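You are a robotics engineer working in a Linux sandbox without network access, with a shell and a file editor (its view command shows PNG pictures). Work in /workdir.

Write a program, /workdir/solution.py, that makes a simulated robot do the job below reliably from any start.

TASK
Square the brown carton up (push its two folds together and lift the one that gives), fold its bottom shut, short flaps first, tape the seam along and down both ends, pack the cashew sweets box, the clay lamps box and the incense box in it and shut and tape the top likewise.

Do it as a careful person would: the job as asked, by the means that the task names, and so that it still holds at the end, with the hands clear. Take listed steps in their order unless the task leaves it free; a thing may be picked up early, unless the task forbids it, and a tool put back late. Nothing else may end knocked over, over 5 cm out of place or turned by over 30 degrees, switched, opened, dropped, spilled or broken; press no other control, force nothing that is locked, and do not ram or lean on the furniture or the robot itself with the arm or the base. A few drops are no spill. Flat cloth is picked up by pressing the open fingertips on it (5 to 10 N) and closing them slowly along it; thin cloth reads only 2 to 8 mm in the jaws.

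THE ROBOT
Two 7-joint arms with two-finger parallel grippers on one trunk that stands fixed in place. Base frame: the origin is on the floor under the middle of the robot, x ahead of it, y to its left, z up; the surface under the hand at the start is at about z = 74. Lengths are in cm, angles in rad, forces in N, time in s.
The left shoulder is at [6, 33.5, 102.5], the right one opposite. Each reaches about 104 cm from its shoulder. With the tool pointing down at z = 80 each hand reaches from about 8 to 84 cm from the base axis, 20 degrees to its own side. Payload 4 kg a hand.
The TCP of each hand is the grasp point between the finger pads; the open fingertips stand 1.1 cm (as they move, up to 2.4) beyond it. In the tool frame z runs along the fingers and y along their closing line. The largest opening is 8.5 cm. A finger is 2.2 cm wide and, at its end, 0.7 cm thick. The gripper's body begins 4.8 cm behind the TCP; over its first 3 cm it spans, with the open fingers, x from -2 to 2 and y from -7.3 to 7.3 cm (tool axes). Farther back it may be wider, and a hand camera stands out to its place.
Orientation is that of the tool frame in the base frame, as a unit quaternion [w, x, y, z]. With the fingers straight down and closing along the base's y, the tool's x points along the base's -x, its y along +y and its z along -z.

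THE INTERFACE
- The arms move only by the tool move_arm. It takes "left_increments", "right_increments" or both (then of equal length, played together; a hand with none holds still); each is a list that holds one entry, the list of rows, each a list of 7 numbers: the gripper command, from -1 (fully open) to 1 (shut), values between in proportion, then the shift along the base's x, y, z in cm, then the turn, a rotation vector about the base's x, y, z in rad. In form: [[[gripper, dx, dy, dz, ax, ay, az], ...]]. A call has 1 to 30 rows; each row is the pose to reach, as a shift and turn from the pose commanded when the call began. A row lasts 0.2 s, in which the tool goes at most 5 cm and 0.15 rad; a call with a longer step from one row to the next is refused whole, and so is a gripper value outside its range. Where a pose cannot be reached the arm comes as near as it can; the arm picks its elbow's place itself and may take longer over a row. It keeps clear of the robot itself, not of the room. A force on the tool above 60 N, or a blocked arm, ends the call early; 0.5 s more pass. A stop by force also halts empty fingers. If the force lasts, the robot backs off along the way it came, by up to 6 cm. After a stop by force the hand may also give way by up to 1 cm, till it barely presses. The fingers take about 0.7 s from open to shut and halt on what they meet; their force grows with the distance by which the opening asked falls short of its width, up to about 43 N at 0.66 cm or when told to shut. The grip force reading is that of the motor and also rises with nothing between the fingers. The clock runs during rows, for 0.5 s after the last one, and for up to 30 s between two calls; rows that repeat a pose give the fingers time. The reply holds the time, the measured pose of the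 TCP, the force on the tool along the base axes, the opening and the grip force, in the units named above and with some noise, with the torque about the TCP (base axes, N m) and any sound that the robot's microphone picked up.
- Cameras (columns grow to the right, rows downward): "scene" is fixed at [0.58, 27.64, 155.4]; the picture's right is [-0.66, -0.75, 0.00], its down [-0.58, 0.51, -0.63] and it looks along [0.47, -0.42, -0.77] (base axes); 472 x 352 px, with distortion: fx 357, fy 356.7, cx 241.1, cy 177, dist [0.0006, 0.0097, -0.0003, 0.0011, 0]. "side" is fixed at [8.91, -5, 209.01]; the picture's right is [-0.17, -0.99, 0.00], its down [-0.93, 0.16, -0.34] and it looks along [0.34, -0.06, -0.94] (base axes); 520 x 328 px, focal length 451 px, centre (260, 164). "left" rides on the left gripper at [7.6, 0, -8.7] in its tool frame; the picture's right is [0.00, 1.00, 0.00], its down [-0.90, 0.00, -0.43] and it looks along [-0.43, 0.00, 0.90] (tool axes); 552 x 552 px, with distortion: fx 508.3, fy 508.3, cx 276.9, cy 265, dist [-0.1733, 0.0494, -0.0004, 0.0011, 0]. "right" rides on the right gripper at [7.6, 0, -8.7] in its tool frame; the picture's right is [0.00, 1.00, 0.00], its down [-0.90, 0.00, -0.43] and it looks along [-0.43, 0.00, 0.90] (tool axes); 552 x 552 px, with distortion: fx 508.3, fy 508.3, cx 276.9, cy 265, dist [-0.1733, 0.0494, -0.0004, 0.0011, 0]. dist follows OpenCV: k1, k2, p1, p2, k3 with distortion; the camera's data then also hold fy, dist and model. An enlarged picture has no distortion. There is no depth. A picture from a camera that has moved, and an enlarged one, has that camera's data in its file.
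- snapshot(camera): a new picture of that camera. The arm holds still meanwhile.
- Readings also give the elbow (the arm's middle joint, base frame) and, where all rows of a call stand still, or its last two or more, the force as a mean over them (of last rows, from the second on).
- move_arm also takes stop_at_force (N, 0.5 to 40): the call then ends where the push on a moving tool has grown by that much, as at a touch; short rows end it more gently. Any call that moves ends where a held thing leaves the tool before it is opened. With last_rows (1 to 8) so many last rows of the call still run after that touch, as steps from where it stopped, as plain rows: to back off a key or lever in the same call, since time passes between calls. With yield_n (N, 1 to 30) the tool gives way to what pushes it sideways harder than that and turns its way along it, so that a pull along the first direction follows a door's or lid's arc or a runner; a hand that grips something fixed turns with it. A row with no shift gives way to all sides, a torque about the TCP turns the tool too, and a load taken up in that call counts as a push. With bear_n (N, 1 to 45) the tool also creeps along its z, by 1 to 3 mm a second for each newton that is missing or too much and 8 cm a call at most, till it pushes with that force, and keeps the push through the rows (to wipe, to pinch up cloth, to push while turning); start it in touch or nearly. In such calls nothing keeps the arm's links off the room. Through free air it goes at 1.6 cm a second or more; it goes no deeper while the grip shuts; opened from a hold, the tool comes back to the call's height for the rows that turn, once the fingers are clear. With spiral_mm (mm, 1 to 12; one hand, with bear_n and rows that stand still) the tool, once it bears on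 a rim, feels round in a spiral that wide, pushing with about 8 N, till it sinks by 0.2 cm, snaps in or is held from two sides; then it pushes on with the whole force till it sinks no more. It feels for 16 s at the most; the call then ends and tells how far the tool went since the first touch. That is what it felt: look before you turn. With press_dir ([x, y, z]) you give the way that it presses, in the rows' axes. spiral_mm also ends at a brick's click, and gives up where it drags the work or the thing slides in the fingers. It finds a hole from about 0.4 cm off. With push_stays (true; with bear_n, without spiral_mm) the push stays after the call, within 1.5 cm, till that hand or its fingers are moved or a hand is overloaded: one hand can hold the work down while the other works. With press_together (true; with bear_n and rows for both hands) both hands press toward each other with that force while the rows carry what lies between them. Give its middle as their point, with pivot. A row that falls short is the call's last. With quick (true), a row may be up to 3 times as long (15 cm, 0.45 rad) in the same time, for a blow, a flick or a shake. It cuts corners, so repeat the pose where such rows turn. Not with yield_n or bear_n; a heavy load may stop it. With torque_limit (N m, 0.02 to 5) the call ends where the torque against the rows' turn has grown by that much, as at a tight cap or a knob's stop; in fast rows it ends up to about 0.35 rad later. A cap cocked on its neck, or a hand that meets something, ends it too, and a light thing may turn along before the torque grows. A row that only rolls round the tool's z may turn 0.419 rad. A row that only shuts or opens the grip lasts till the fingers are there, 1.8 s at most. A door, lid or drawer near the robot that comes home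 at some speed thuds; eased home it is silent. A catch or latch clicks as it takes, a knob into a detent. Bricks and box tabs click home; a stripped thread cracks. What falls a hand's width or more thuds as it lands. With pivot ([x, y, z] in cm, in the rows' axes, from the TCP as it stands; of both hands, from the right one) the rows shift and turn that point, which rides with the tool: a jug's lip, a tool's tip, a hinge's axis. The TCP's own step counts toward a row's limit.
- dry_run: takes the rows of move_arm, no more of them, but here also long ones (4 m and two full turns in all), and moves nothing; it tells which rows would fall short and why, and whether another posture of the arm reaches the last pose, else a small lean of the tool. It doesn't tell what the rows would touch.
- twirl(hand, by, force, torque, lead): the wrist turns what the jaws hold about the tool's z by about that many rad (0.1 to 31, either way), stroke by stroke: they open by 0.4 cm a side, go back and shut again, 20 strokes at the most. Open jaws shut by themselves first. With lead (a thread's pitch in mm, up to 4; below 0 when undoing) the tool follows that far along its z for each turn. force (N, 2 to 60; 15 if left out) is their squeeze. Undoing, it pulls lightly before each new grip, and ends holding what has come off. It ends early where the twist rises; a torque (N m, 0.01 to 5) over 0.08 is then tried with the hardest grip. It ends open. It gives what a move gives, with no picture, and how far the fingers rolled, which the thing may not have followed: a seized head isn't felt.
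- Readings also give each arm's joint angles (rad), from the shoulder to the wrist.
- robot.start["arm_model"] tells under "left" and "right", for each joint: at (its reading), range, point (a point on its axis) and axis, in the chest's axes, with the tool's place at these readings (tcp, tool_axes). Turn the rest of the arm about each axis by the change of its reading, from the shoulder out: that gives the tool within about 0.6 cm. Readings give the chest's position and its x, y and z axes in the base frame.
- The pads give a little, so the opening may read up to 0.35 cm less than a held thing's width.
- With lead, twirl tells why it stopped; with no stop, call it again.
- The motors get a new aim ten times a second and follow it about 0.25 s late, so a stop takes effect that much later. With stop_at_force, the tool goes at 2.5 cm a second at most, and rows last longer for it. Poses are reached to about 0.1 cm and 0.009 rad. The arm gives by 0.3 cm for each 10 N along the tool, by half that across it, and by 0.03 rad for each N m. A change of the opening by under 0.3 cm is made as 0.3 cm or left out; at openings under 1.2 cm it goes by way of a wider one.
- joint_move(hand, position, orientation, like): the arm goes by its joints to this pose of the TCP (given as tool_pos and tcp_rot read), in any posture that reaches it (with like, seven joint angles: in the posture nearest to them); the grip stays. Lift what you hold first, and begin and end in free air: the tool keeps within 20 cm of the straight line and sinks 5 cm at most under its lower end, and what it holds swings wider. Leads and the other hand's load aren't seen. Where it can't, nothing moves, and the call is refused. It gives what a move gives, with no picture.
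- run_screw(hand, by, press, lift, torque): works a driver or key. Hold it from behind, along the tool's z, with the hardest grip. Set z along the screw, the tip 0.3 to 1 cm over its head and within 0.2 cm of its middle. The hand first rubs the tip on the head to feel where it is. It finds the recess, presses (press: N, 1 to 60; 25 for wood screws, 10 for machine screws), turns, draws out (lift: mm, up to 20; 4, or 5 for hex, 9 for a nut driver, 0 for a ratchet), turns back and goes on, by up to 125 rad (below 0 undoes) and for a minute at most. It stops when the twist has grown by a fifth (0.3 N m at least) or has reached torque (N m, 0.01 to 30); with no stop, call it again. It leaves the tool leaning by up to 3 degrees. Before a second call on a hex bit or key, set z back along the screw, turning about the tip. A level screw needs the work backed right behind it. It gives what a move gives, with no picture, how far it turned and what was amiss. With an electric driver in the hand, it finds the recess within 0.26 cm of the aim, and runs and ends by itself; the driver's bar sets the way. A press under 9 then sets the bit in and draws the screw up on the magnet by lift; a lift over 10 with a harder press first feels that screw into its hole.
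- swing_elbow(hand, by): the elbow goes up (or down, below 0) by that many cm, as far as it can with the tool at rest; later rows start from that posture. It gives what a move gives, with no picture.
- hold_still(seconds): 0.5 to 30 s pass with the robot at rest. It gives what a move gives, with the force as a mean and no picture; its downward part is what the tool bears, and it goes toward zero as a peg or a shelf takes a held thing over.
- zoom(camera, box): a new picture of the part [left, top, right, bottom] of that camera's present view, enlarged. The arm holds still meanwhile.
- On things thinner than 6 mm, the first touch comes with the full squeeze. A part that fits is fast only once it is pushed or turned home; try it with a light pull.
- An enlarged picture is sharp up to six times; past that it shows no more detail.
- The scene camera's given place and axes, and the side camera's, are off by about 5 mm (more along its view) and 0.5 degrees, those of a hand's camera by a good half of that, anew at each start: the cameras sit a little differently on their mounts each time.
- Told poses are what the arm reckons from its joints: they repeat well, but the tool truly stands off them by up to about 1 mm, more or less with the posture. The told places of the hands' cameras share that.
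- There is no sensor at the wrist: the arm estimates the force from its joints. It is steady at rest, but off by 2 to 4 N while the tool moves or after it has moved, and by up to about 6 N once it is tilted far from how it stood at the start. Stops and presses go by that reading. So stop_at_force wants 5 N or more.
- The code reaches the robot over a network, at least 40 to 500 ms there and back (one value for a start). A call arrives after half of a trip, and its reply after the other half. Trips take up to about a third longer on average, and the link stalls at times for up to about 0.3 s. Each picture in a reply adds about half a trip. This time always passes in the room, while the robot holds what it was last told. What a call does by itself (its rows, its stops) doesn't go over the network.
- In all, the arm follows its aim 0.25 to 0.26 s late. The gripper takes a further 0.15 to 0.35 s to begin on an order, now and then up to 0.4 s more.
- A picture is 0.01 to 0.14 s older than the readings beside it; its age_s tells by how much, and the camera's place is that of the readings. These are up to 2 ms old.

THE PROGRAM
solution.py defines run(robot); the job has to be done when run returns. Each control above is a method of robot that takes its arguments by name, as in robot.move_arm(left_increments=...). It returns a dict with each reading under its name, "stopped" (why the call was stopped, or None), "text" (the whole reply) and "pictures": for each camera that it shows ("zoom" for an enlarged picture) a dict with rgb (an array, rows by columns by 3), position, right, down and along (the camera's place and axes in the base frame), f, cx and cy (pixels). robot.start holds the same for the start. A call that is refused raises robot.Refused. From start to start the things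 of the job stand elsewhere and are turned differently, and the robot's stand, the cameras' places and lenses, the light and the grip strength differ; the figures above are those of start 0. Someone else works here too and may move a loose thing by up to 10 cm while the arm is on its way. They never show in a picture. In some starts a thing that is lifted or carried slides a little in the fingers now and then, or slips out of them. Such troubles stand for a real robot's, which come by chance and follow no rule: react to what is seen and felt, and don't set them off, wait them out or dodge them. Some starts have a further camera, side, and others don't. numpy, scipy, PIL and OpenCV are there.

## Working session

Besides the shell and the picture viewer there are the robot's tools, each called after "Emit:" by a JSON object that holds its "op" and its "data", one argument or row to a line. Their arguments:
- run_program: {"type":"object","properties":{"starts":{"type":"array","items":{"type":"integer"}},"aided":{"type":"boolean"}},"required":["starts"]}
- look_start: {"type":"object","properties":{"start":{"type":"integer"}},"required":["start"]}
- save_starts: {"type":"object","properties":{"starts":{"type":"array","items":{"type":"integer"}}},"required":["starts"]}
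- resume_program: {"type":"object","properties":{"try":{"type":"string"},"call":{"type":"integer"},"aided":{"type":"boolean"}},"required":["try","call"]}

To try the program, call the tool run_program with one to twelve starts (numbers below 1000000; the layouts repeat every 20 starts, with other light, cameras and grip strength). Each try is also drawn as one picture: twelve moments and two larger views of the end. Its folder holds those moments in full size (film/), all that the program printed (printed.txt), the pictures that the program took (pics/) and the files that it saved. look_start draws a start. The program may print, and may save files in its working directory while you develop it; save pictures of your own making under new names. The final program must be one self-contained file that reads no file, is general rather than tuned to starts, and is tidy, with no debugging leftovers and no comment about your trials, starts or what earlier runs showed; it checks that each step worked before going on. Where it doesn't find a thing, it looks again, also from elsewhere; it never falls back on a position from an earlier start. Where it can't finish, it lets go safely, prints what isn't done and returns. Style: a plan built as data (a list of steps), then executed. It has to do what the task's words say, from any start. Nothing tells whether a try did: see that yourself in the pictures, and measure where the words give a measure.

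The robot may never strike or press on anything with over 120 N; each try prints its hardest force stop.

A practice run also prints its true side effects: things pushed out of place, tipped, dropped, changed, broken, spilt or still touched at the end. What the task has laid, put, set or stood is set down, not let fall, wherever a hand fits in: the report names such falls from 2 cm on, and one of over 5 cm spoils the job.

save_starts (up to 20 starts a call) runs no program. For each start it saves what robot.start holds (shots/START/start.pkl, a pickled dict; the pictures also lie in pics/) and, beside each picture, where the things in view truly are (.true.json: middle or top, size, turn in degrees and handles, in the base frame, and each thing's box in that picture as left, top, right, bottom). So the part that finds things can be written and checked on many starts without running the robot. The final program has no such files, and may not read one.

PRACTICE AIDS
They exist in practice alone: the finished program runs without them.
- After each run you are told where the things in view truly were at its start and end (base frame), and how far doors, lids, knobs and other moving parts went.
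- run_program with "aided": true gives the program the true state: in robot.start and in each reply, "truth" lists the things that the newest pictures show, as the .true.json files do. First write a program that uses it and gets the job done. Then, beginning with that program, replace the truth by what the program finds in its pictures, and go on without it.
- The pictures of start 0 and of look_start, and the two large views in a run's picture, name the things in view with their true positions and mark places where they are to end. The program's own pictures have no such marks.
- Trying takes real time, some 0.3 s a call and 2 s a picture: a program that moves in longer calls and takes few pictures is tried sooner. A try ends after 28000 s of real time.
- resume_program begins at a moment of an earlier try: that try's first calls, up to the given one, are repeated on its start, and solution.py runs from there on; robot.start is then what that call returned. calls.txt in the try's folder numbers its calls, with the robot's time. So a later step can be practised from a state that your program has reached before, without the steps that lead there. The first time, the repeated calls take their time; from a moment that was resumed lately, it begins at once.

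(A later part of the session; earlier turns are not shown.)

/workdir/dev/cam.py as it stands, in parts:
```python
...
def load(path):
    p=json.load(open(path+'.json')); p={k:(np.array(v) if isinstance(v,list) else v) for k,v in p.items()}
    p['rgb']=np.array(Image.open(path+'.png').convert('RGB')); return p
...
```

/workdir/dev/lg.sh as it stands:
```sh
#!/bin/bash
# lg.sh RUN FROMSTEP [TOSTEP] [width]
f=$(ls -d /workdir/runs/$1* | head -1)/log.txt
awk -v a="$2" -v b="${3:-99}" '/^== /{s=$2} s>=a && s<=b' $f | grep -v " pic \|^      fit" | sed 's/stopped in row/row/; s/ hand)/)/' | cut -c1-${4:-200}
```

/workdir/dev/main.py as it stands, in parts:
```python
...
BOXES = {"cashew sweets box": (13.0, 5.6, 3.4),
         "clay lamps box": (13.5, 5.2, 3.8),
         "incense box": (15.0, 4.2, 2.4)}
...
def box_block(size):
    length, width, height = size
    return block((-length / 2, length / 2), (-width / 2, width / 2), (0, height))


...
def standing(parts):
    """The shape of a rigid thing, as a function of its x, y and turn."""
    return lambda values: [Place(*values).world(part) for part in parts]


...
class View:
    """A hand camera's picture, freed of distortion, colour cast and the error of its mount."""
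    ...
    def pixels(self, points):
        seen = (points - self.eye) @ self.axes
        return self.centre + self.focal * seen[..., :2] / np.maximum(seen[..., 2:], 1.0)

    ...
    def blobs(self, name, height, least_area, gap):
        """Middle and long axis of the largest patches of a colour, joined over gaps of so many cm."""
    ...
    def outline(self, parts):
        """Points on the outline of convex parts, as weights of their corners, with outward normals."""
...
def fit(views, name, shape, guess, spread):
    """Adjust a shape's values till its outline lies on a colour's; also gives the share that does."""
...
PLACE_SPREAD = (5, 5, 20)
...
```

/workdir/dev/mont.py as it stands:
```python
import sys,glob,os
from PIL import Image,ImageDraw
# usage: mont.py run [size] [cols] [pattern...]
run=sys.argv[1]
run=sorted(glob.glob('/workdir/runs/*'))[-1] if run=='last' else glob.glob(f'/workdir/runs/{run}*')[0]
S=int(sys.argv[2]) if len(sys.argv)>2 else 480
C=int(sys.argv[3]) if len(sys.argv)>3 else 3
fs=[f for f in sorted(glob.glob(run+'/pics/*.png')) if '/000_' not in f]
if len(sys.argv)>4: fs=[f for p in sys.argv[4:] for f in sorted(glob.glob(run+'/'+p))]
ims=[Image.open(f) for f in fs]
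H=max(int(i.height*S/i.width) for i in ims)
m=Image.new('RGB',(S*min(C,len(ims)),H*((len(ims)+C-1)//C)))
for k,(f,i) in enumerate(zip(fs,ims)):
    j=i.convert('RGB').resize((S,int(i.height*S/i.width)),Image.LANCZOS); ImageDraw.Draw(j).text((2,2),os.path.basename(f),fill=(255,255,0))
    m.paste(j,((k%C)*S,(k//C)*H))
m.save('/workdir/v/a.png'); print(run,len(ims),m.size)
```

```bash
cd /workdir; dev/lg.sh 036_start8 8 8 330 | grep -o "heard.*" | tr '\n' '|'; echo; dev/lg.sh 036_start8 9 99 330 | sed 's/[a-z]bf=[0-9.]* //g; s/lw=[0-9.]* //'; ls runs/036_start8/pics | grep png | tr '\n' ' '; ls runs/036_start8
```

```text
heard: rip, rip, rip|heard: rip, rip, rip, rip|heard: rip, rip|heard: rip, rip, rip|heard: rip, rip|heard: snap|
== 9 put the tape gun back after the bottom
169 336s return_gun:1132 R(54.3,-63.1,85.1)F(2,0,-3)w2.2 | ftf=-1.9 C(45.0,-14.7,87.6)-139,90 ?rq(-1.3,0.8,-0.6,1.9,-1.0,0.3,2.0)e(13,-63,131)
170 338s elbow:480 R(54.4,-63.0,85.0)F(2,0,-5)w2.2 | ftf=-1.9 C(45.0,-14.7,87.6)-139,90 e(19,-58,134) ?rq(-1.1,0.7,-0.2,1.9,-1.3,0.5,2.3)e(19,-58,134)
171 339s return_gun:1132 R(54.5,-63.1,80.5)F(3,0,-4)w2.2 | ftf=-1.9 C(45.0,-14.7,87.6)-139,90 ?rq(-1.2,0.9,-0.4,1.9,-1.4,0.4,2.5)e(18,-63,130)
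172 341s set_down:743 R(54.4,-63.0,77.2)F(3,0,2)w2.2 | ftf=-1.9 C(45.0,-14.7,87.6)-139,90 ?rq(-1.2,1.0,-0.4,1.9,-1.5,0.4,2.7)e(18,-65,127)
173 343s elbow:480 R(54.4,-63.1,77.2)F(4,0,4)w2.2 | ftf=-1.9 C(45.0,-14.7,87.6)-139,90 e(22,-62,128) ?rq(-1.0,0.9,-0.2,1.9,-1.6,0.5,2.6)e(22,-62,128)
174 345s set_down:745 R(54.3,-63.0,77.2)F(3,1,-0)w5.5 | ftf=-1.9 C(45.0,-14.7,87.6)-139,90 ?rq(-1.0,0.9,-0.2,1.9,-1.6,0.5,2.7)e(22,-62,128)
175 347s return_gun:1134 R(54.4,-63.0,89.0)F(2,1,1)w5.5 | ftf=-1.9 C(45.0,-14.7,87.6)-139,90 ?rq(-1.0,0.6,-0.1,1.9,-1.3,0.6,2.2)e(20,-54,136)
176 350s views_from:570 R(44.9,-55.0,118.9)F(1,-0,-0)w8.5 | ftf=-1.9 C(45.0,-14.7,87.6)-139,90
   seen find_gun True (58.5,-60.3,11.0) err(-0.08,0.19,0.0)
   done 9 at call 177
== 10 turn the carton back
178 352s swivel:1043 L(45.6,-8.9,111.2)F(0,2,-0)w6.0 R(51.8,-43.0,111.6)F(2,1,1)w6.0 | ftf=-1.9 C(45.0,-14.7,87.6)-139,90
179 354s elbow:480 L(45.6,-9.0,111.3)F(-0,3,-0)w6.0 | ftf=-1.9 C(45.0,-14.7,87.6)-139,90 e(19,26,142)
180 356s swivel:1043 L(43.0,-11.4,90.3)F(-1,-0,0)w6.0 R(58.3,-30.6,90.3)F(2,0,1)w6.0 | ftf=-1.9 C(45.0,-14.7,87.6)-139,90
181 358s clamp:936 L(44.6,-12.9,90.2)F(-6,10,2)w6.0 R(56.9,-29.5,90.3)F(5,-10,-1)w6.1 | C(45.3,-14.4,87.6)-141,90
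182 361s swivel:1045 L(41.0,-9.2,91.0)F(-9,4,1)w6.0 R(61.6,-11.0,91.2)F(8,-4,-1)w6.1 | C(42.6,-9.6,88.4)-92,89
183 363s swivel:1046 L(39.2,-9.4,90.3)F(0,0,-0)w6.0 R(63.7,-10.7,90.3)F(0,2,0)w6.0 | C(42.7,-9.8,87.6)-91,90
184 366s swivel:1047 L(38.7,-9.3,104.3)F(-0,0,-2)w6.0 R(64.1,-10.7,104.2)F(-0,1,-0)w6.0 | C(42.7,-9.8,87.6)-91,90
185 368s views_from:570 L(50.6,5.2,118.3)F(-0,0,-1)w8.5 R(50.5,-25.2,118.2)F(1,1,0)w8.5 | C(42.7,-9.8,87.6)-91,90
   seen see_carton (51.3,-9.7,-1.2) skew -0.5 folds (74,74,85,86)
   done 10 at call 187
== 11 lay it on its side
188 374s tumble:956 L(52.5,7.0,88.5)F(-1,1,-0)w4.0 R(51.8,-26.4,88.5)F(-0,1,1)w4.0 | C(42.7,-9.8,87.6)-91,90
190 376s clamp:936 L(52.6,5.1,88.5)F(0,10,0)w4.0 R(52.0,-24.5,88.5)F(-1,-8,1)w4.1 | C(42.8,-9.6,87.6)-91,90
192 382s tumble:959 L(50.6,4.8,84.8)F(0,8,1)w4.0 R(50.6,-24.8,84.7)F(1,-9,1)w4.1 | C(51.3,-10.0,75.2)-90,1 ?rq(-0.9,1.0,-0.6,2.1,-1.3,0.7,0.7)e(27,-62,124)
194 384s tumble:961 L(50.7,4.8,83.8)F(-0,2,0)w4.0 R(50.6,-24.8,83.7)F(2,-1,1)w4.1 | C(51.4,-10.1,74.2)-90,0 ?rq(-0.9,1.1,-0.6,2.1,-1.3,0.7,0.7)e(28,-62,123) ! row 4 (right): TOUCH
196 386s tumble:962 L(50.7,6.7,83.8)F(-1,0,2)w4.0 R(50.7,-26.8,83.8)F(1,0,-0)w4.0 | C(51.4,-10.1,74.2)-90,0 ?rq(-0.9,1.0,-0.6,2.1,-1.2,0.7,0.7)e(27,-62,124)
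198 388s elbow:480 R(50.6,-26.7,83.7)F(0,-1,1)w4.0 | C(51.4,-10.1,74.2)-90,0 e(33,-53,127) ?rq(-0.6,0.9,-0.1,2.1,-1.4,1.1,0.8)e(33,-53,127)
199 391s tumble:963 L(50.6,12.3,100.8)F(-1,0,0)w4.0 R(50.7,-32.3,100.9)F(0,0,-1)w4.0 | C(51.4,-10.1,74.2)-90,0
201 394s views_from:570 L(50.8,5.7,118.2)F(0,0,-0)w8.5 R(50.8,-25.6,118.3)F(2,0,0)w8.5 | C(51.4,-10.1,74.2)-90,0
   seen see_carton (51.4,-9.8,-0.2) skew 0.0 folds (1,0,0,1)
   done 11 at call 204
== 12 stand it upright
205 401s tumble:956 L(53.9,7.5,83.8)F(0,-0,-0)w4.0 R(53.7,-27.0,83.9)F(-2,2,-1)w4.0 | C(51.4,-10.1,74.2)-90,0
207 404s clamp:936 L(53.9,5.0,83.7)F(0,1,0)w4.0 R(53.8,-24.6,83.8)F(-1,1,1)w4.0 | C(51.4,-9.8,74.2)-90,0
209 405s clamp:936 L(54.1,5.0,83.7)F(-1,10,1)w4.1 R(53.8,-24.6,83.8)F(-1,-10,2)w4.0 | C(51.5,-9.8,74.2)-90,0
211 411s tumble:959 L(50.8,4.8,82.3)F(-2,10,-1)w4.1 R(50.8,-24.8,82.3)F(1,-9,1)w4.0 | C(60.3,-10.0,79.8)-90,90 ?rq(-1.0,1.2,-0.7,2.1,-1.3,0.5,0.7)e(26,-66,120)
213 413s tumble:961 L(50.9,4.8,81.7)F(-1,2,1)w4.0 R(50.8,-24.8,81.6)F(2,-2,2)w4.0 | C(60.3,-10.0,79.2)-90,90 ?rq(-1.0,1.2,-0.7,2.1,-1.3,0.5,0.7)e(26,-66,119) ! row 3 (left): TOUCH
215 415s tumble:962 L(50.8,6.8,81.7)F(-3,1,1)w4.0 R(50.8,-26.9,81.6)F(-0,2,1)w4.0 | C(60.3,-10.0,79.2)-90,90 ?rq(-1.0,1.2,-0.7,2.1,-1.2,0.6,0.7)e(26,-66,120)
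217 417s elbow:480 R(50.8,-26.8,81.6)F(-1,1,0)w4.0 | C(60.3,-10.0,79.2)-90,90 e(34,-55,125) ?rq(-0.6,1.0,-0.1,2.1,-1.4,1.0,0.8)e(34,-55,125)
218 420s tumble:963 L(50.8,12.9,102.0)F(-2,2,1)w4.0 R(50.8,-33.0,102.2)F(2,1,0)w4.0 | C(60.3,-10.0,79.2)-90,90
220 424s views_from:570 L(50.9,6.3,118.2)F(1,2,-1)w8.5 R(50.9,-26.4,118.2)F(1,-1,0)w8.5 | C(60.3,-10.0,79.2)-90,90
   seen see_carton (51.6,-9.7,-0.2) skew 0.0 folds (1,0,2,-1)
   done 12 at call 223
== 13 pack the cashew sweets box
224 426s pack:783 R(51.0,-38.2,119.6)F(1,2,-1)w8.5 | C(60.3,-10.0,79.2)-90,90
226 429s take_box:719 L(51.5,33.9,90.6)F(-1,1,1)w8.5 | C(60.3,-10.0,79.2)-90,90
   seen find_box cashew sweets box True (47.4,33.0,-0.3)(13.0, 5.6, 3.4) err(0.05,0.47,-0.3)
229 431s take_box:729 L(45.7,34.2,79.5)F(2,-1,-0)w7.4 | C(60.3,-10.0,79.2)-90,90
231 433s take_box:730 L(45.8,34.1,78.9)F(1,-1,2)w7.4 | C(60.3,-10.0,79.2)-90,90 ! row 4 (left): TOUCH
233 437s back_off:1253 L(45.7,34.2,106.0)F(1,-0,-1)w7.4 R(49.5,-40.6,122.5)F(1,1,-0)w8.5 | C(60.3,-10.0,79.2)-90,90
235 441s views_from:570 L(48.8,-8.6,108.8)F(-1,1,0)w8.5 R(51.0,-38.2,119.7)F(1,0,-1)w8.5 | C(60.3,-10.0,79.2)-90,90
   seen find_box cashew sweets box True (47.4,32.1,2.2)(13.0, 5.6, 3.4) err(0.03,-0.42,2.2)
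239 444s views_from:570 L(49.3,17.2,124.9)F(1,-0,-1)w8.5 |  C(60.3,-10.0,79.2)-90,90
   seen find_box cashew sweets box True (47.1,32.6,0.7)(13.0, 5.6, 3.4) err(-0.35,0.06,0.7)
172_right.png 173_left.png 180_right.png 206_left.png 216_right.png 226_left.png 227_right.png 229_scene.png 231_scene.png 233_scene.png 235_scene.png 237_scene.png 240_scene.png 242_scene.png 243_left.png 244_right.png 246_scene.png 248_scene.png 250_scene.png 252_scene.png 254_scene.png 256_scene.png 259_scene.png 261_scene.png 262_left.png 263_right.png 265_scene.png 267_scene.png 268_left.png 270_scene.png 272_scene.png 274_scene.png 276_scene.png 277_left.png 278_right.png 280_scene.png 281_left.png 282_scene.png calls.txt
film
film.png
fit_139_c.jpg
fit_146_tg.jpg
fit_168_c.jpg
fit_177_tg.jpg
fit_187_c.jpg
fit_204_c.jpg
fit_223_c.jpg
fit_228_csb.jpg
log.txt
moves.pkl
pics
printed.txt
solution.py
state_168.pkl
state_177.pkl
state_187.pkl
state_204.pkl
state_223.pkl
```

```bash
cd /workdir; dev/lg.sh 036_start8 8 8 330 | sed 's/lbf=[0-9.]* //; s/rbf=[0-9.]* //; s/lw=[0-9.]* //'; grep -rhoa "as much as was asked[^\n]*" runs/0[0-2]*/printed.txt runs/*/log.txt | sort | uniq -c | sort -rn | head -5 | cut -c1-400
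```

```text
== 8 tape the bottom seam
   seen see_carton (49.3,-21.9,-59.7) skew 0.9 folds (88,89,49,50)
140 260s tape_seam:1163 L(44.8,-23.9,100.2)F(-0,1,1)w8.5 | bbf=48.9 fbf=49.8 C(45.1,-14.6,87.6)-150,90 ?rq(-0.7,0.7,0.1,1.1,-0.6,2.1,-0.2)e(27,-51,134)
141 262s press_down:975 L(44.8,-24.1,94.7)F(0,-0,10)w8.6 | bbf=85.7 fbf=85.9 C(45.1,-14.6,87.6)-150,90 ?rq(-0.7,0.7,0.1,1.1,-0.6,2.1,-0.2)e(27,-51,134)
142 263s press_down:980 L(44.8,-24.1,94.4)F(-1,1,15)w8.7 | bbf=88.7 fbf=90 C(45.1,-14.6,87.6)-150,90 ?rq(-0.7,0.7,0.1,1.1,-0.6,2.1,-0.2)e(27,-51,134)
143 264s press_down:980 L(44.9,-24.0,94.2)F(-1,2,20)w8.7 | bbf=90.3 btf=1.4 fbf=90.3 ftf=-1.1 C(45.2,-14.7,87.6)-150,90 ?rq(-0.7,0.7,0.1,1.1,-0.6,2.1,-0.2)e(27,-51,134)
144 265s press_down:980 L(45.0,-24.1,94.2)F(-1,3,23)w8.7 | bbf=90.3 btf=2.3 fbf=90.3 ftf=-2 C(45.2,-14.8,87.6)-150,90 ?rq(-0.7,0.7,0.1,1.1,-0.6,2.1,-0.2)e(27,-51,134)
145 268s tape_seam:1166 L(45.0,-24.1,94.2)F(0,2,22)w8.7 R(63.5,-14.8,106.2)F(-0,-0,-4)w2.2 | bbf=90.3 btf=2.7 fbf=90.3 ftf=-2.4 C(45.3,-14.9,87.6)-150,90
147 271s roll:1154 L(45.0,-24.1,94.2)F(-0,2,22)w8.7 R(60.9,-16.4,106.4)F(4,3,-5)w2.2 | bbf=90.3 btf=2.7 fbf=90.3 ftf=-2.4 C(45.3,-14.9,87.6)-150,90
148 277s roll:1154 L(44.9,-24.1,94.2)F(-1,1,22)w8.7 R(58.7,-17.6,113.6)F(1,0,6)w2.2 | bbf=90.3 btf=2.8 fbf=90.3 ftf=-2.3 C(45.1,-15.0,87.6)-150,90 ! heard: rip, rip, rip
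149 282s roll:1154 L(44.9,-24.1,94.2)F(-1,1,22)w8.7 R(52.6,-21.1,113.6)F(1,1,6)w2.2 | bbf=90.3 btf=2.8 fbf=90.3 ftf=-2.3 C(45.1,-15.0,87.6)-150,90 ! heard: rip, rip, rip, rip
150 284s tape_seam:1176 L(44.8,-23.9,94.9)F(-0,0,-1)w8.5 | bbf=90.3 btf=1.2 fbf=90.3 C(45.0,-14.8,87.6)-150,90 ! row 4 (left): the held thing left the tool
151 285s tape_seam:1176 L(44.5,-24.3,94.9)F(0,0,-1)w8.5 | bbf=90.3 btf=1.2 fbf=90.3 C(45.0,-14.8,87.6)-150,90
152 288s tape_seam:1177 L(45.1,-14.6,96.4)F(0,1,-0)w0.0 | bbf=90.3 btf=1.1 fbf=90.3 C(45.0,-14.9,87.6)-150,90
153 289s press_down:975 L(45.0,-14.7,94.9)F(-1,3,6)w0.0 | bbf=90.3 btf=1.4 fbf=90.3 C(45.0,-14.9,87.6)-150,90
154 291s press_down:980 L(45.2,-14.9,94.8)F(-2,3,17)w0.0 | bbf=90.3 btf=2.9 fbf=90.3 ftf=-2.8 C(45.2,-15.2,87.6)-150,90
155 292s press_down:980 L(45.2,-15.1,94.8)F(-2,3,21)w0.0 | bbf=90.3 btf=3.1 fbf=90.3 ftf=-3.8 C(45.2,-15.3,87.6)-150,90
156 293s press_down:980 L(45.3,-15.1,94.8)F(-2,3,23)w0.0 | bbf=90.3 btf=3.3 fbf=90.3 ftf=-4.4 C(45.3,-15.4,87.6)-150,90
157 299s roll:1154 L(45.3,-15.1,94.8)F(-2,2,23)w0.0 R(43.5,-25.9,112.6)F(2,1,5)w2.2 | bbf=90.3 btf=3.4 fbf=90.3 ftf=-4.5 C(45.3,-15.4,87.6)-150,90 ! heard: rip, rip
158 306s roll:1154 L(45.3,-15.1,94.8)F(-2,2,24)w0.0 R(34.7,-31.1,110.1)F(2,1,5)w2.2 | bbf=90.3 btf=3.4 fbf=90.3 ftf=-4.5 C(45.3,-15.4,87.6)-150,90 ! heard: rip, rip, rip
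159 312s roll:1154 L(45.3,-15.1,94.8)F(-1,2,23)w0.0 R(27.6,-35.3,108.2)F(-0,-2,2)w2.2 | bbf=90.3 btf=3.4 fbf=90.3 ftf=-4.5 C(45.3,-15.4,87.6)-150,90 ! heard: rip, rip
160 315s roll:1154 L(45.7,-14.8,94.8)F(3,4,22)w0.0 R(27.2,-35.6,107.2)F(-14,-10,20)w2.2 | bbf=90.2 btf=3 fbf=90.2 ftf=-4.1 C(45.7,-15.1,87.6)-148,90
161 320s roll:1154 L(45.7,-14.8,94.7)F(4,6,22)w0.0 R(28.6,-34.7,101.2)F(-1,-2,-3)w2.2 | bbf=90.2 fbf=90.2 ftf=-11.5 C(45.8,-14.9,87.5)-139,90
162 321s wait:428 L(45.7,-14.8,94.7)F(4,7,23)w0.0 | bbf=90.2 fbf=90.2 ftf=-11.4 C(45.8,-14.9,87.5)-139,90
163 324s roll:1154 L(45.7,-14.8,94.7)F(5,6,22)w0.0 R(33.4,-32.0,105.4)F(-9,-6,2)w2.2 | bbf=90.2 btf=1.1 fbf=90.2 ftf=-11.6 C(45.8,-15.0,87.5)-139,90 ! heard: snap
164 326s roll:1154 L(45.7,-14.8,94.7)F(4,6,23)w0.0 R(29.3,-34.3,110.4)F(1,0,-5)w2.2 | bbf=90.2 fbf=90.2 ftf=-11.5 C(45.8,-15.0,87.5)-139,90
165 328s tape_seam:1190 L(45.0,-14.7,95.5)F(1,1,-0)w0.0 | bbf=90.2 fbf=90.2 ftf=-1.9 C(45.0,-14.7,87.6)-139,90
166 330s tape_seam:1191 L(45.1,-14.7,106.8)F(-0,-1,0)w0.0 R(44.8,-49.1,107.1)F(0,1,-5)w2.2 | bbf=90.2 fbf=90.2 ftf=-1.9 C(45.0,-14.7,87.6)-139,90 ?rq(-0.7,0.7,0.1,1.1,-0.6,2.1,-0.2)e(27,-51,134)
167 332s views_from:570 L(48.5,-6.7,118.3)F(-2,2,-0)w8.5 | bbf=90.2 fbf=90.2 ftf=-1.9 C(45.0,-14.7,87.6)-139,90 ?rq(-0.7,0.7,0.1,1.1,-0.6,2.1,-0.2)e(27,-51,134)
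   seen see_carton (50.6,-21.1,-48.6) skew 0.6 folds (81,82,87,90)
   done 8 at call 168
      7 as much as was asked; the comma
```

```bash
cd /workdir; grep -rha "as much as was asked" runs/*/printed.txt runs/*/*.txt | sed 's/.*as much as was asked//' | cut -c1-400 | sort | uniq -c | sort -rn | head -5; grep -n -i "measured\|asked" dev/lib.py; cat dev/mock.py
```

```text
     14 ; the commanded pose now lies on the row's line, as far along as the tool got"]
import sys,pickle,json,glob
sys.path.insert(0,'/workdir/dev')
exec(open('/workdir/dev/main.py').read())
np.set_printoptions(precision=2,suppress=True,linewidth=200)
GUNS={5:(38.9,-60.6),8:(58.9,-60.6),9:(48.9,-60.6),10:(58.9,-65.6),13:(48.9,-50.6),17:(53.9,-45.6)}
def things(s):
    T={}
    for f in glob.glob(f'/workdir/shots/{s}/pics/*.true.json'):
        for t in json.load(open(f))['things']: T[t['name']]=t
    if 'red tape gun' not in T: T['red tape gun']={'centre':[*GUNS[s],0],'yaw':10}
    return T
LIM=np.array([[-3.054,3.054],[-2.199,2.199],[-3.054,3.054],[0.035,2.53],[-3.054,3.054],[-2.042,2.042],[-3.054,3.054]])
HAND=np.array([(0,0,1.5,1.2),(0,4.5,-4,2.2),(0,-4.5,-4,2.2),(0,0,-9,4.5),(7.6,0,-9.8,2.8),(0,0,-14,4.3),(0,0,-20,4.3),(0,0,-26,4.5)])
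class Mock:
    class Refused(Exception): pass
    def __init__(s,n):
        s.start=pickle.load(open(f'/workdir/shots/{n}/start.pkl','rb'))
        s.ch={h:Chain(s.start['arm_model'][h],s.start['chest position']) for h in SIDES}
        s.q={h:vec(*s.start[h+'_joint angles']) for h in SIDES}
        a=Arms(s); s.cmd=dict(a.aims); s.t=0; s.stat={}; s.nsw=0
    def rec(s,k,v):
        f=sys._getframe(1)
        while f.f_code.co_name in ('rec','watch','move_arm','swing_elbow','_play','move','move_both','shift','grip','touch','_rows_with_elbow_up','views_from','roll'): f=f.f_back
        key=(f'{f.f_code.co_name}:{f.f_lineno}',k)
        if v<0 and v<s.stat.get(key,0): s.stat[key]=v
    def balls(s,h):
        P,_,R=s.ch[h].posture(s.q[h]); t=np.linspace(0,1,7)[:,None]
        return np.vstack([np.c_[P[1]+t*(P[3]-P[1]),[6]*7][2:],np.c_[P[3]+t*(P[5]-P[3]),[5.5]*7],np.c_[P[7]+HAND[:,:3]@R.T,HAND[:,3]]])
    def watch(s,hands):
        for h in hands:
            q=s.q[h]; H=h[0].upper()
            s.rec(H+'j6lo',q[5]-0.22); s.rec(H+'j6hi',1.98-q[5]); s.rec(H+'j7',2.9-abs(q[6])); s.rec(H+'near',2.48-q[3]); s.rec(H+'far',q[3]-0.4)
            s.rec(H+'j135',2.7-abs(q[[0,2,4]]).max()); s.rec(H+'j2',q[1]-0.06)
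        L,R=s.balls('left'),s.balls('right')
        s.rec('arms',(np.linalg.norm(L[:,None,:3]-R[None,:,:3],axis=2)-L[:,3:]-R[:,3]).min()-1.5)
        s.rec('wall',s.wall-(L[:,1]+L[:,3]).max())
        for H,B in (('L',L),('R',R)):
            s.rec(H+'trunk',(np.linalg.norm(np.maximum(abs(B[5:,:3]-(0,0,95))-(10,28,16),0),axis=1)-B[5:,3]).min()-2)
    def reading(s,stopped=None):
        r={'stopped':stopped,'text':''}
        for h in SIDES:
            a=s.cmd[h]; r.update({h+'_tool_pos':a.at,h+'_tcp_rot':np.roll(Rotation.from_matrix(a.axes).as_quat(),1),h+'_width':a.opening+0.5 if a.opening>1 else 2.2,h+'_joint angles':s.q[h],h+'_contact_force':[0,0,0]})
        return r
    def hold_still(s,seconds): s.t+=seconds; return s.reading()
    def swing_elbow(s,hand,by):
        c=s.ch[hand]; s.t+=1.5; s.nsw+=1
        for _ in range(150):
            q=s.q[hand]; P,A,_=c.posture(q); n=np.linalg.svd(np.hstack([np.cross(A,P[7]-P[:7])/30,A]).T)[2][-1]
            best=max([c.reaching(q+d*n,s.cmd[hand]) for d in (0,.04,-.04)],key=lambda q:c.posture(q)[0][3,2]-100*np.maximum(abs(q)-LIM[:,1],0).sum())
            if abs(best-q).max()<5e-3: break
            s.q[hand]=best
        s.watch([hand]); return s.reading()
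    def move_arm(s,stop_at_force=None,**kw):
        rows={h:kw[h+'_increments'][0] for h in SIDES if h+'_increments' in kw}; st=dict(s.cmd); s.t+=0.8
        for k in range(len(next(iter(rows.values())))):
            s.t+=0.2
            for h in rows:
                r=np.array(rows[h][k]); p=np.array(rows[h][k-1]) if k else np.zeros(7)
                assert np.linalg.norm(r[1:4]-p[1:4])<=5 and (Rotation.from_rotvec(r[4:])*Rotation.from_rotvec(p[4:]).inv()).magnitude()<=0.15
                s.cmd[h]=Aim(st[h].at+r[1:4],Rotation.from_rotvec(r[4:]).as_matrix()@st[h].axes,(1-r[0])*OPEN/2)
                s.q[h]=s.ch[h].reaching(s.q[h],s.cmd[h])
            s.watch(rows)
        return s.reading('as much as was asked' if stop_at_force else None)
def fake_force(self,hand):
    who=sys._getframe(1); L=who.f_locals
    if who.f_code.co_name=='press_down': return L['force']*Z
    if who.f_code.co_name in('square_up','swing_up'): return -17*Y
    return np.zeros(3)
Arms.force=fake_force; Arms.squeeze=lambda s,l:10
def simulate(n,last=99):
    T=things(n); R=Mock(n); g=T['red tape gun']['centre']; R.wall=g[1]+123
    class V: eye=vec(52,16,0)
    Job.view=lambda j,h:V
    def flat(j):
        next(j.carton_views())
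        if j.carton is None:
            c=T['brown carton inside']; j.carton=Place(*Place(*c['top'][:2],c['yaw']).world([8.5,4.5,0])[:2],c['yaw']+90)
    def see(j,posture,folds):
        v=next(j.carton_views()); j.posture,j.skew,j.folds=posture,0,folds; return v
    def fb(j,name,views,floor=0):
        if name not in j.boxes: j.boxes[name]=Box(Place(*T[name]['centre'][:2],wrapped(T[name]['yaw']+20,180)-20),BOXES[name])
        if floor: j.boxes[name]=Box(Place(*j.carton.world({'ca':-7,'cl':7,'in':0}[name[:2]]*Y)[:2],j.carton.turn),BOXES[name])
        return True
    def fg(j,views): j.gun=Place(*g[:2],10); return True
    Job.see_flat_carton,Job.see_carton,Job.find_box,Job.find_gun=flat,see,fb,fg
    G=globals(); G['first_edge']=lambda v,start,out,length: min(length,g[1]+105-start[1]) if out[1] else 21; G['see_gun_grip']=lambda j:None
    job=Job(R); notes=[]
    for k,step in enumerate(PLAN[:last+1]):
        for _ in range(step.tries):
            if k==1: before=dict(job.boxes)
            step.act(job); job.tape_laid=True
            if k==1: notes+=[f"{n[:2]}>{b.place.x:.0f},{b.place.y:.0f},{b.place.turn:.0f}" for n,b in job.boxes.items() if b.place.distance(before[n].place)>0]
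            if step.worked(job): break
        else: notes.append(f'FAIL{k}')
    return R.stat,f'{R.t:.0f}s sw{R.nsw} '+' '.join(notes)
if __name__=='__main__':
    from multiprocessing import Pool
    S=[int(a) for a in sys.argv[1:] if a.isdigit()] or range(20); out={}
    for n,(st,notes) in zip(S,Pool(2).map(simulate,S)):
        if '-v' in sys.argv or 'FAIL' in notes: print(n,notes)
        for k,v in st.items(): out.setdefault(k,[]).append((v,n))
    by={}
    for (w,k),l in out.items(): by.setdefault(w,[]).append(f'{k}{min(l)[0]:.2f}@{min(l)[1]}x{len(l)}')
    for w in sorted(by,key=lambda w:int(w.split(':')[1])): print(w,' '.join(by[w]))
```

```bash
cd /workdir; grep -A4 "^228 pic" runs/036_start8/log.txt; python3 dev/mont.py 036_start8 520 3 pics/{268_left,277_left,226_left,227_right,216_right}.png fit_228_csb.jpg
```

```text
228 pic left
      fit cashew sweets box (47.4,33.0,-0.3) 0.72
      fit cashew sweets box (47.4,32.3,-0.1) 0.45
   seen find_box cashew sweets box True (47.4,33.0,-0.3)(13.0, 5.6, 3.4) err(0.05,0.47,-0.3)
229 431s take_box:729 L(45.7,34.2,79.5)F(2,-1,-0)w7.4 | bbf=90.1 lbf=89.9 lw=90.2 C(60.3,-10.0,79.2)-90,90
/workdir/runs/036_start8 6 (1560, 1040)
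```

View /workdir/v/a.png

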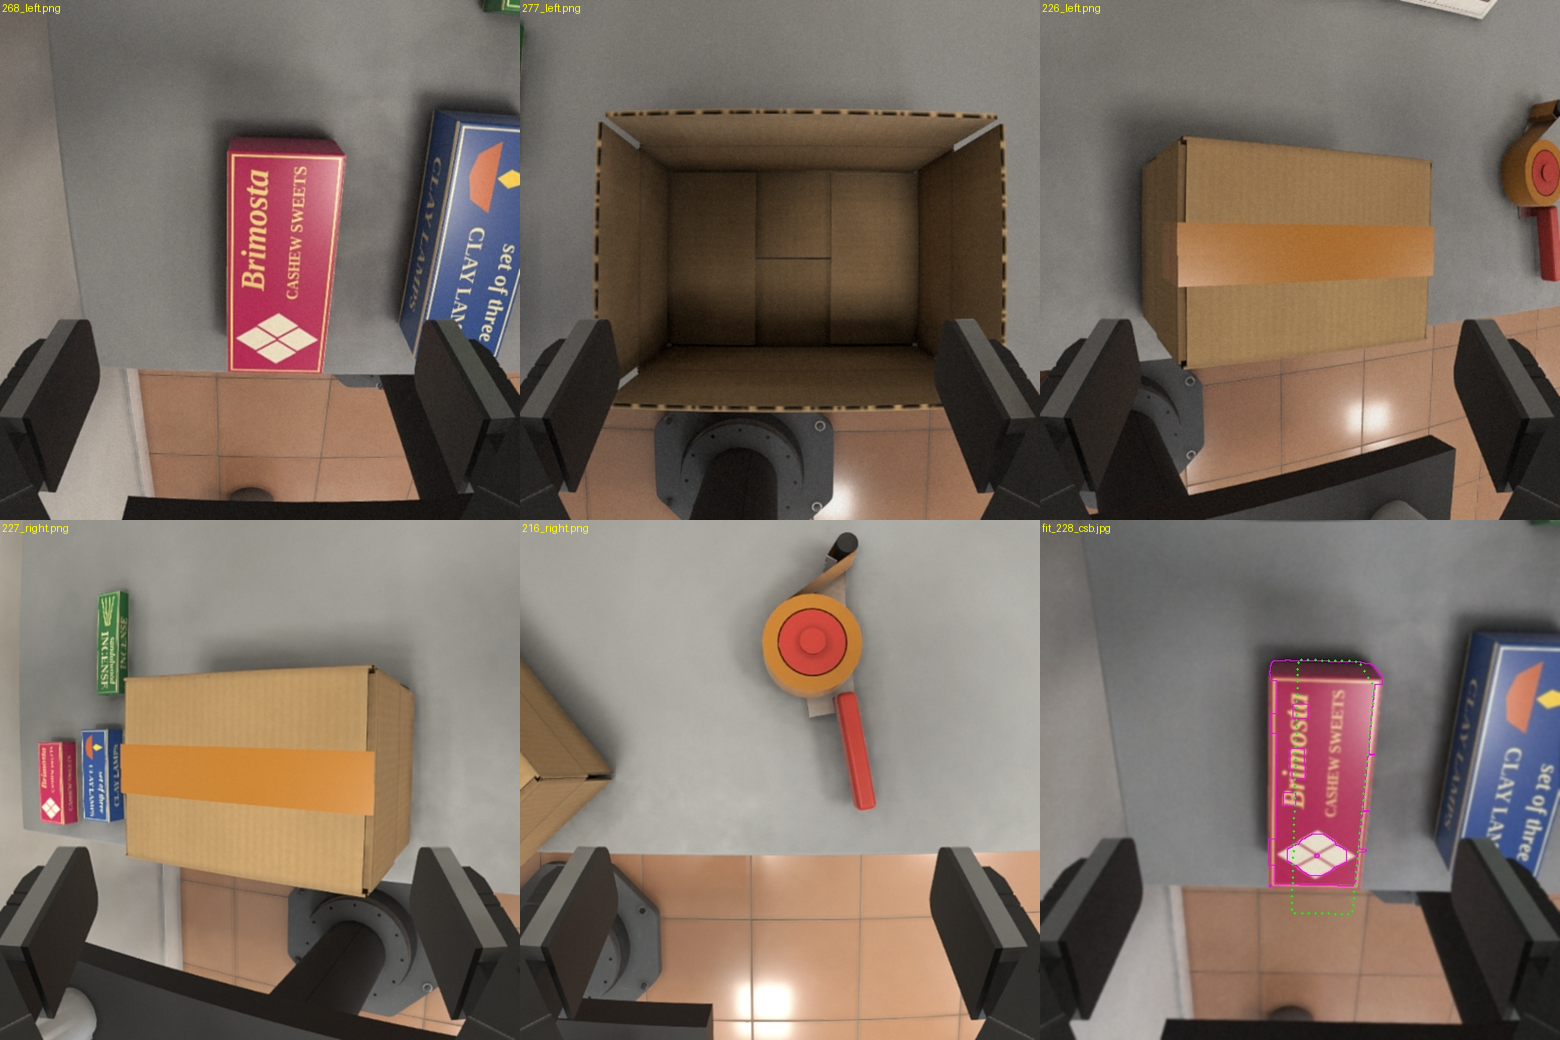

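```bash
cd /workdir; python3 - <<'E'
import json,glob
for s in range(20):
    T={}
    for f in glob.glob(f'/workdir/shots/{s}/pics/*.true.json'):
        for t in json.load(open(f))['things']: T[t['name']]=t
    print(s,[T[n].get('size') for n in ('cashew sweets box','clay lamps box','incense box','brown carton') if n in T])
E
ls dev; ls runs | tr '\n' ' '; grep -l rip runs/*/printed.txt
```

```text
0 [[13.0, 5.6, 3.4], [13.5, 5.2, 3.8], [15.0, 4.2, 2.4], [24.0, 10.1, 0.4]]
1 [[13.0, 5.6, 3.4], [13.5, 5.2, 3.8], [15.0, 4.2, 2.4], [24.0, 10.1, 0.4]]
2 [[13.0, 5.6, 3.4], [13.5, 5.2, 3.8], [15.0, 4.2, 2.4], [24.0, 10.1, 0.4]]
3 [[13.0, 5.6, 3.4], [13.5, 5.2, 3.8], [15.0, 4.2, 2.4], [24.0, 10.1, 0.4]]
4 [[13.0, 5.6, 3.4], [13.5, 5.2, 3.8], [15.0, 4.2, 2.4], [24.0, 10.1, 0.4]]
5 [[13.0, 5.6, 3.4], [13.5, 5.2, 3.8], [15.0, 4.2, 2.4], [24.0, 10.1, 0.4]]
6 [[13.0, 5.6, 3.4], [13.5, 5.2, 3.8], [15.0, 4.2, 2.4]]
7 [[13.0, 5.6, 3.4], [13.5, 5.2, 3.8], [15.0, 4.2, 2.4], [24.0, 10.1, 0.4]]
8 [[13.0, 5.6, 3.4], [13.5, 5.2, 3.8], [15.0, 4.2, 2.4], [24.0, 10.1, 0.4]]
9 [[13.0, 5.6, 3.4], [13.5, 5.2, 3.8], [15.0, 4.2, 2.4], [24.0, 10.1, 0.4]]
10 [[13.0, 5.6, 3.4], [13.5, 5.2, 3.8], [15.0, 4.2, 2.4], [24.0, 10.1, 0.4]]
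11 [[13.0, 5.6, 3.4], [13.5, 5.2, 3.8], [15.0, 4.2, 2.4], [24.0, 10.1, 0.4]]
12 [[13.0, 5.6, 3.4], [13.5, 5.2, 3.8], [15.0, 4.2, 2.4]]
13 [[13.0, 5.6, 3.4], [13.5, 5.2, 3.8], [15.0, 4.2, 2.4], [24.0, 10.1, 0.4]]
14 [[13.0, 5.6, 3.4], [13.5, 5.2, 3.8], [15.0, 4.2, 2.4], [24.0, 10.1, 0.4]]
15 [[13.0, 5.6, 3.4], [13.5, 5.2, 3.8], [15.0, 4.2, 2.4], [24.0, 10.1, 0.4]]
16 [[13.0, 5.6, 3.4], [13.5, 5.2, 3.8], [15.0, 4.2, 2.4], [24.0, 10.1, 0.4]]
17 [[13.0, 5.6, 3.4], [13.5, 5.2, 3.8], [15.0, 4.2, 2.4], [24.0, 10.1, 0.4]]
18 [[13.0, 5.6, 3.4], [13.5, 5.2, 3.8], [15.0, 4.2, 2.4]]
19 [[13.0, 5.6, 3.4], [13.5, 5.2, 3.8], [15.0, 4.2, 2.4], [24.0, 10.1, 0.4]]
__pycache__
c1.py
cam.py
e1.py
e10.py
e11.py
e12.py
e2.py
e3.py
e4.py
e5.py
e6.py
e7.py
e8.py
e9.py
ed.py
go.sh
k1.py
k2.py
lay.py
lg.sh
lib.py
lint.py
main.py
mk.sh
mock.py
mont.py
src
t1.py
t2.py
t3.py
tp.py
wrap.py
x1.py
002_start0 003_start0 004_start13 005_start13 006_start13 007_start13 008_start13 009_start13 010_start13 011_start13 012_start13 013_start13 014_start13 015_start13 016_start13 017_start13 018_start13 019_start13 020_start13 021_start13 022_start13 023_start13 024_start13 025_start13 026_start13 027_start13 028_start10 028_start11 028_start12 028_start4 028_start5 028_start8 029_start0 029_start13 029_start5 029_start8 030_start8 031_start8 032_start11 032_start5 032_start8 033_start11 033_start5 033_start8 034_start8 035_start8 036_start8 runs/002_start0/printed.txt
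runs/003_start0/printed.txt
runs/013_start13/printed.txt
runs/022_start13/printed.txt
runs/023_start13/printed.txt
runs/025_start13/printed.txt
runs/027_start13/printed.txt
```

```bash
cd /workdir; python3 - <<'E'
from PIL import Image
a=Image.open('runs/036_start8/pics/226_left.png').crop((90,130,250,400)).resize((480,810),Image.LANCZOS)
b=Image.open('runs/036_start8/pics/180_right.png')
c=Image.open('runs/035_start8/pics/188_scene.png').crop((120,0,320,200)).resize((600,600),Image.LANCZOS)
m=Image.new('RGB',(480+552+600,810)); m.paste(a,(0,0)); m.paste(b,(480,0)); m.paste(c,(1032,0)); m.save('v/a.png')
E
```

```text
(no output)
```

View /workdir/v/a.png

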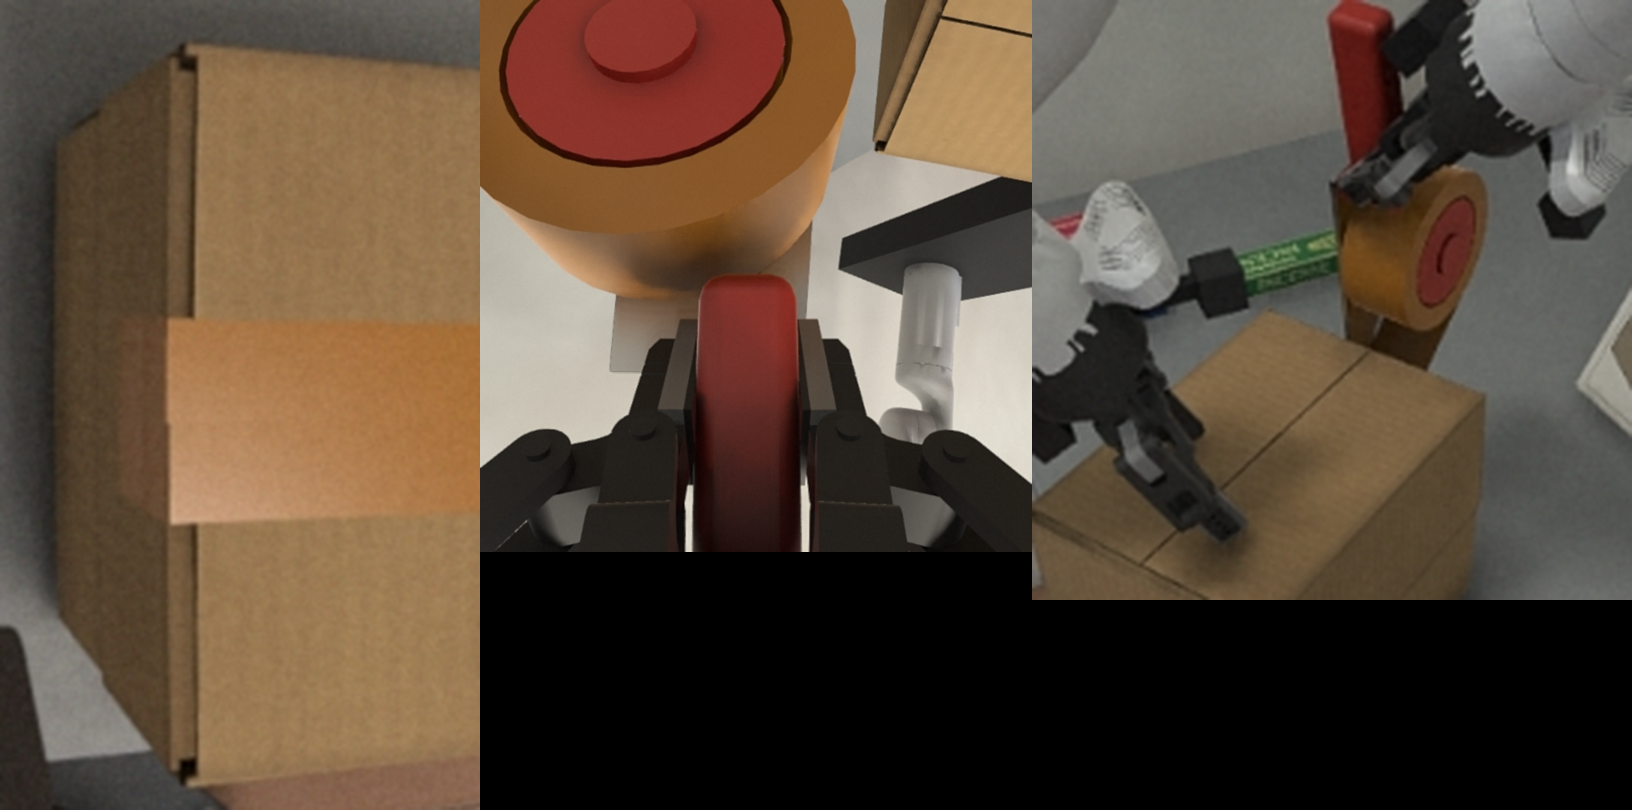

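```bash
cd /workdir; cat > dev/off.py <<'E'
import pickle,json,glob,sys
from PIL import Image
exec(open('/workdir/dev/main.py').read())
np.set_printoptions(precision=2,suppress=True,linewidth=200)
def load(run,name):
    d=glob.glob(f'/workdir/runs/{run}*')[0]
    p=json.load(open(f'{d}/pics/{name}.json')); p={k:(np.array(v) if isinstance(v,list) else v) for k,v in p.items()}
    p['rgb']=np.array(Image.open(f'{d}/pics/{name}.png').convert('RGB'))
    st=pickle.load(open(sorted(glob.glob(d+'/state_*.pkl'))[-1],'rb'))[1][0]
    return p,st
def view(run,name):
    p,st=load(run,name); return View(p,*st['cameras'][name.split('_')[1]])
def draw(v,name,parts,scale=1):
    im=(v.rgb*120).clip(0,255).astype(np.uint8).copy()
    im[cv2.morphologyEx(v.masks[name],cv2.MORPH_GRADIENT,np.ones((2,2)))>0]=(255,255,255)
    im=cv2.resize(im,None,fx=scale,fy=scale)
    for p in v.outline(parts)[0]@v.pixels(np.vstack(parts)): cv2.circle(im,tuple((p*scale).round().astype(int)),1,(0,255,0),-1)
    return im
def show(*ims): cv2.imwrite('/workdir/v/a.png',np.hstack(ims)[...,::-1])
E
cat runs/036_start8/pics/268_left.json | head -c 600; cat > /tmp/a.py <<'E'
exec(open('/workdir/dev/off.py').read())
p,st=load('036_start8','268_left'); print(st['cameras'])
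v=view('036_start8','268_left'); n='cashew sweets box'; sh=standing([box_block(BOXES[n])])
for g in list(v.blobs(n,1.7,12,1.5))+[(47.4,32.5,0)]: print(g,fit([v],n,sh,g,PLACE_SPREAD))
show(draw(v,n,sh((47.4,33,-.3)),2)[200:900,400:850],draw(v,n,sh((47.35,32.53,0)),2)[200:900,400:850])
E
python3 /tmp/a.py
```

```text
{"position": [59.01, 34.0, 99.42], "right": [0.0251, -0.9997, 0.0001], "down": [-0.9088, -0.0228, 0.4167], "along": [-0.4165, -0.0106, -0.909], "f": 508.3, "cx": 276.9, "cy": 265.0, "fy": 508.3, "dist": [-0.1733, 0.0494, -0.0004, 0.0011, 0], "model": "radial", "age_s": 0.015}{'left': (array([121.92, 119.02, 114.22], dtype=float32), array([ 0.08,  0.13, -0.02])), 'right': (array([142.53, 140.53, 134.24], dtype=float32), array([ 0.2 , -0.21, -0.07]))}
(np.float64(47.56343424324579), np.float64(32.48439687115515), np.float64(179.17445656525302)) (array([ 47.45,  32.97, 179.59]), np.float64(0.7125))
(47.4, 32.5, 0) (array([47.45, 32.97, -0.34]), np.float64(0.7125))
```

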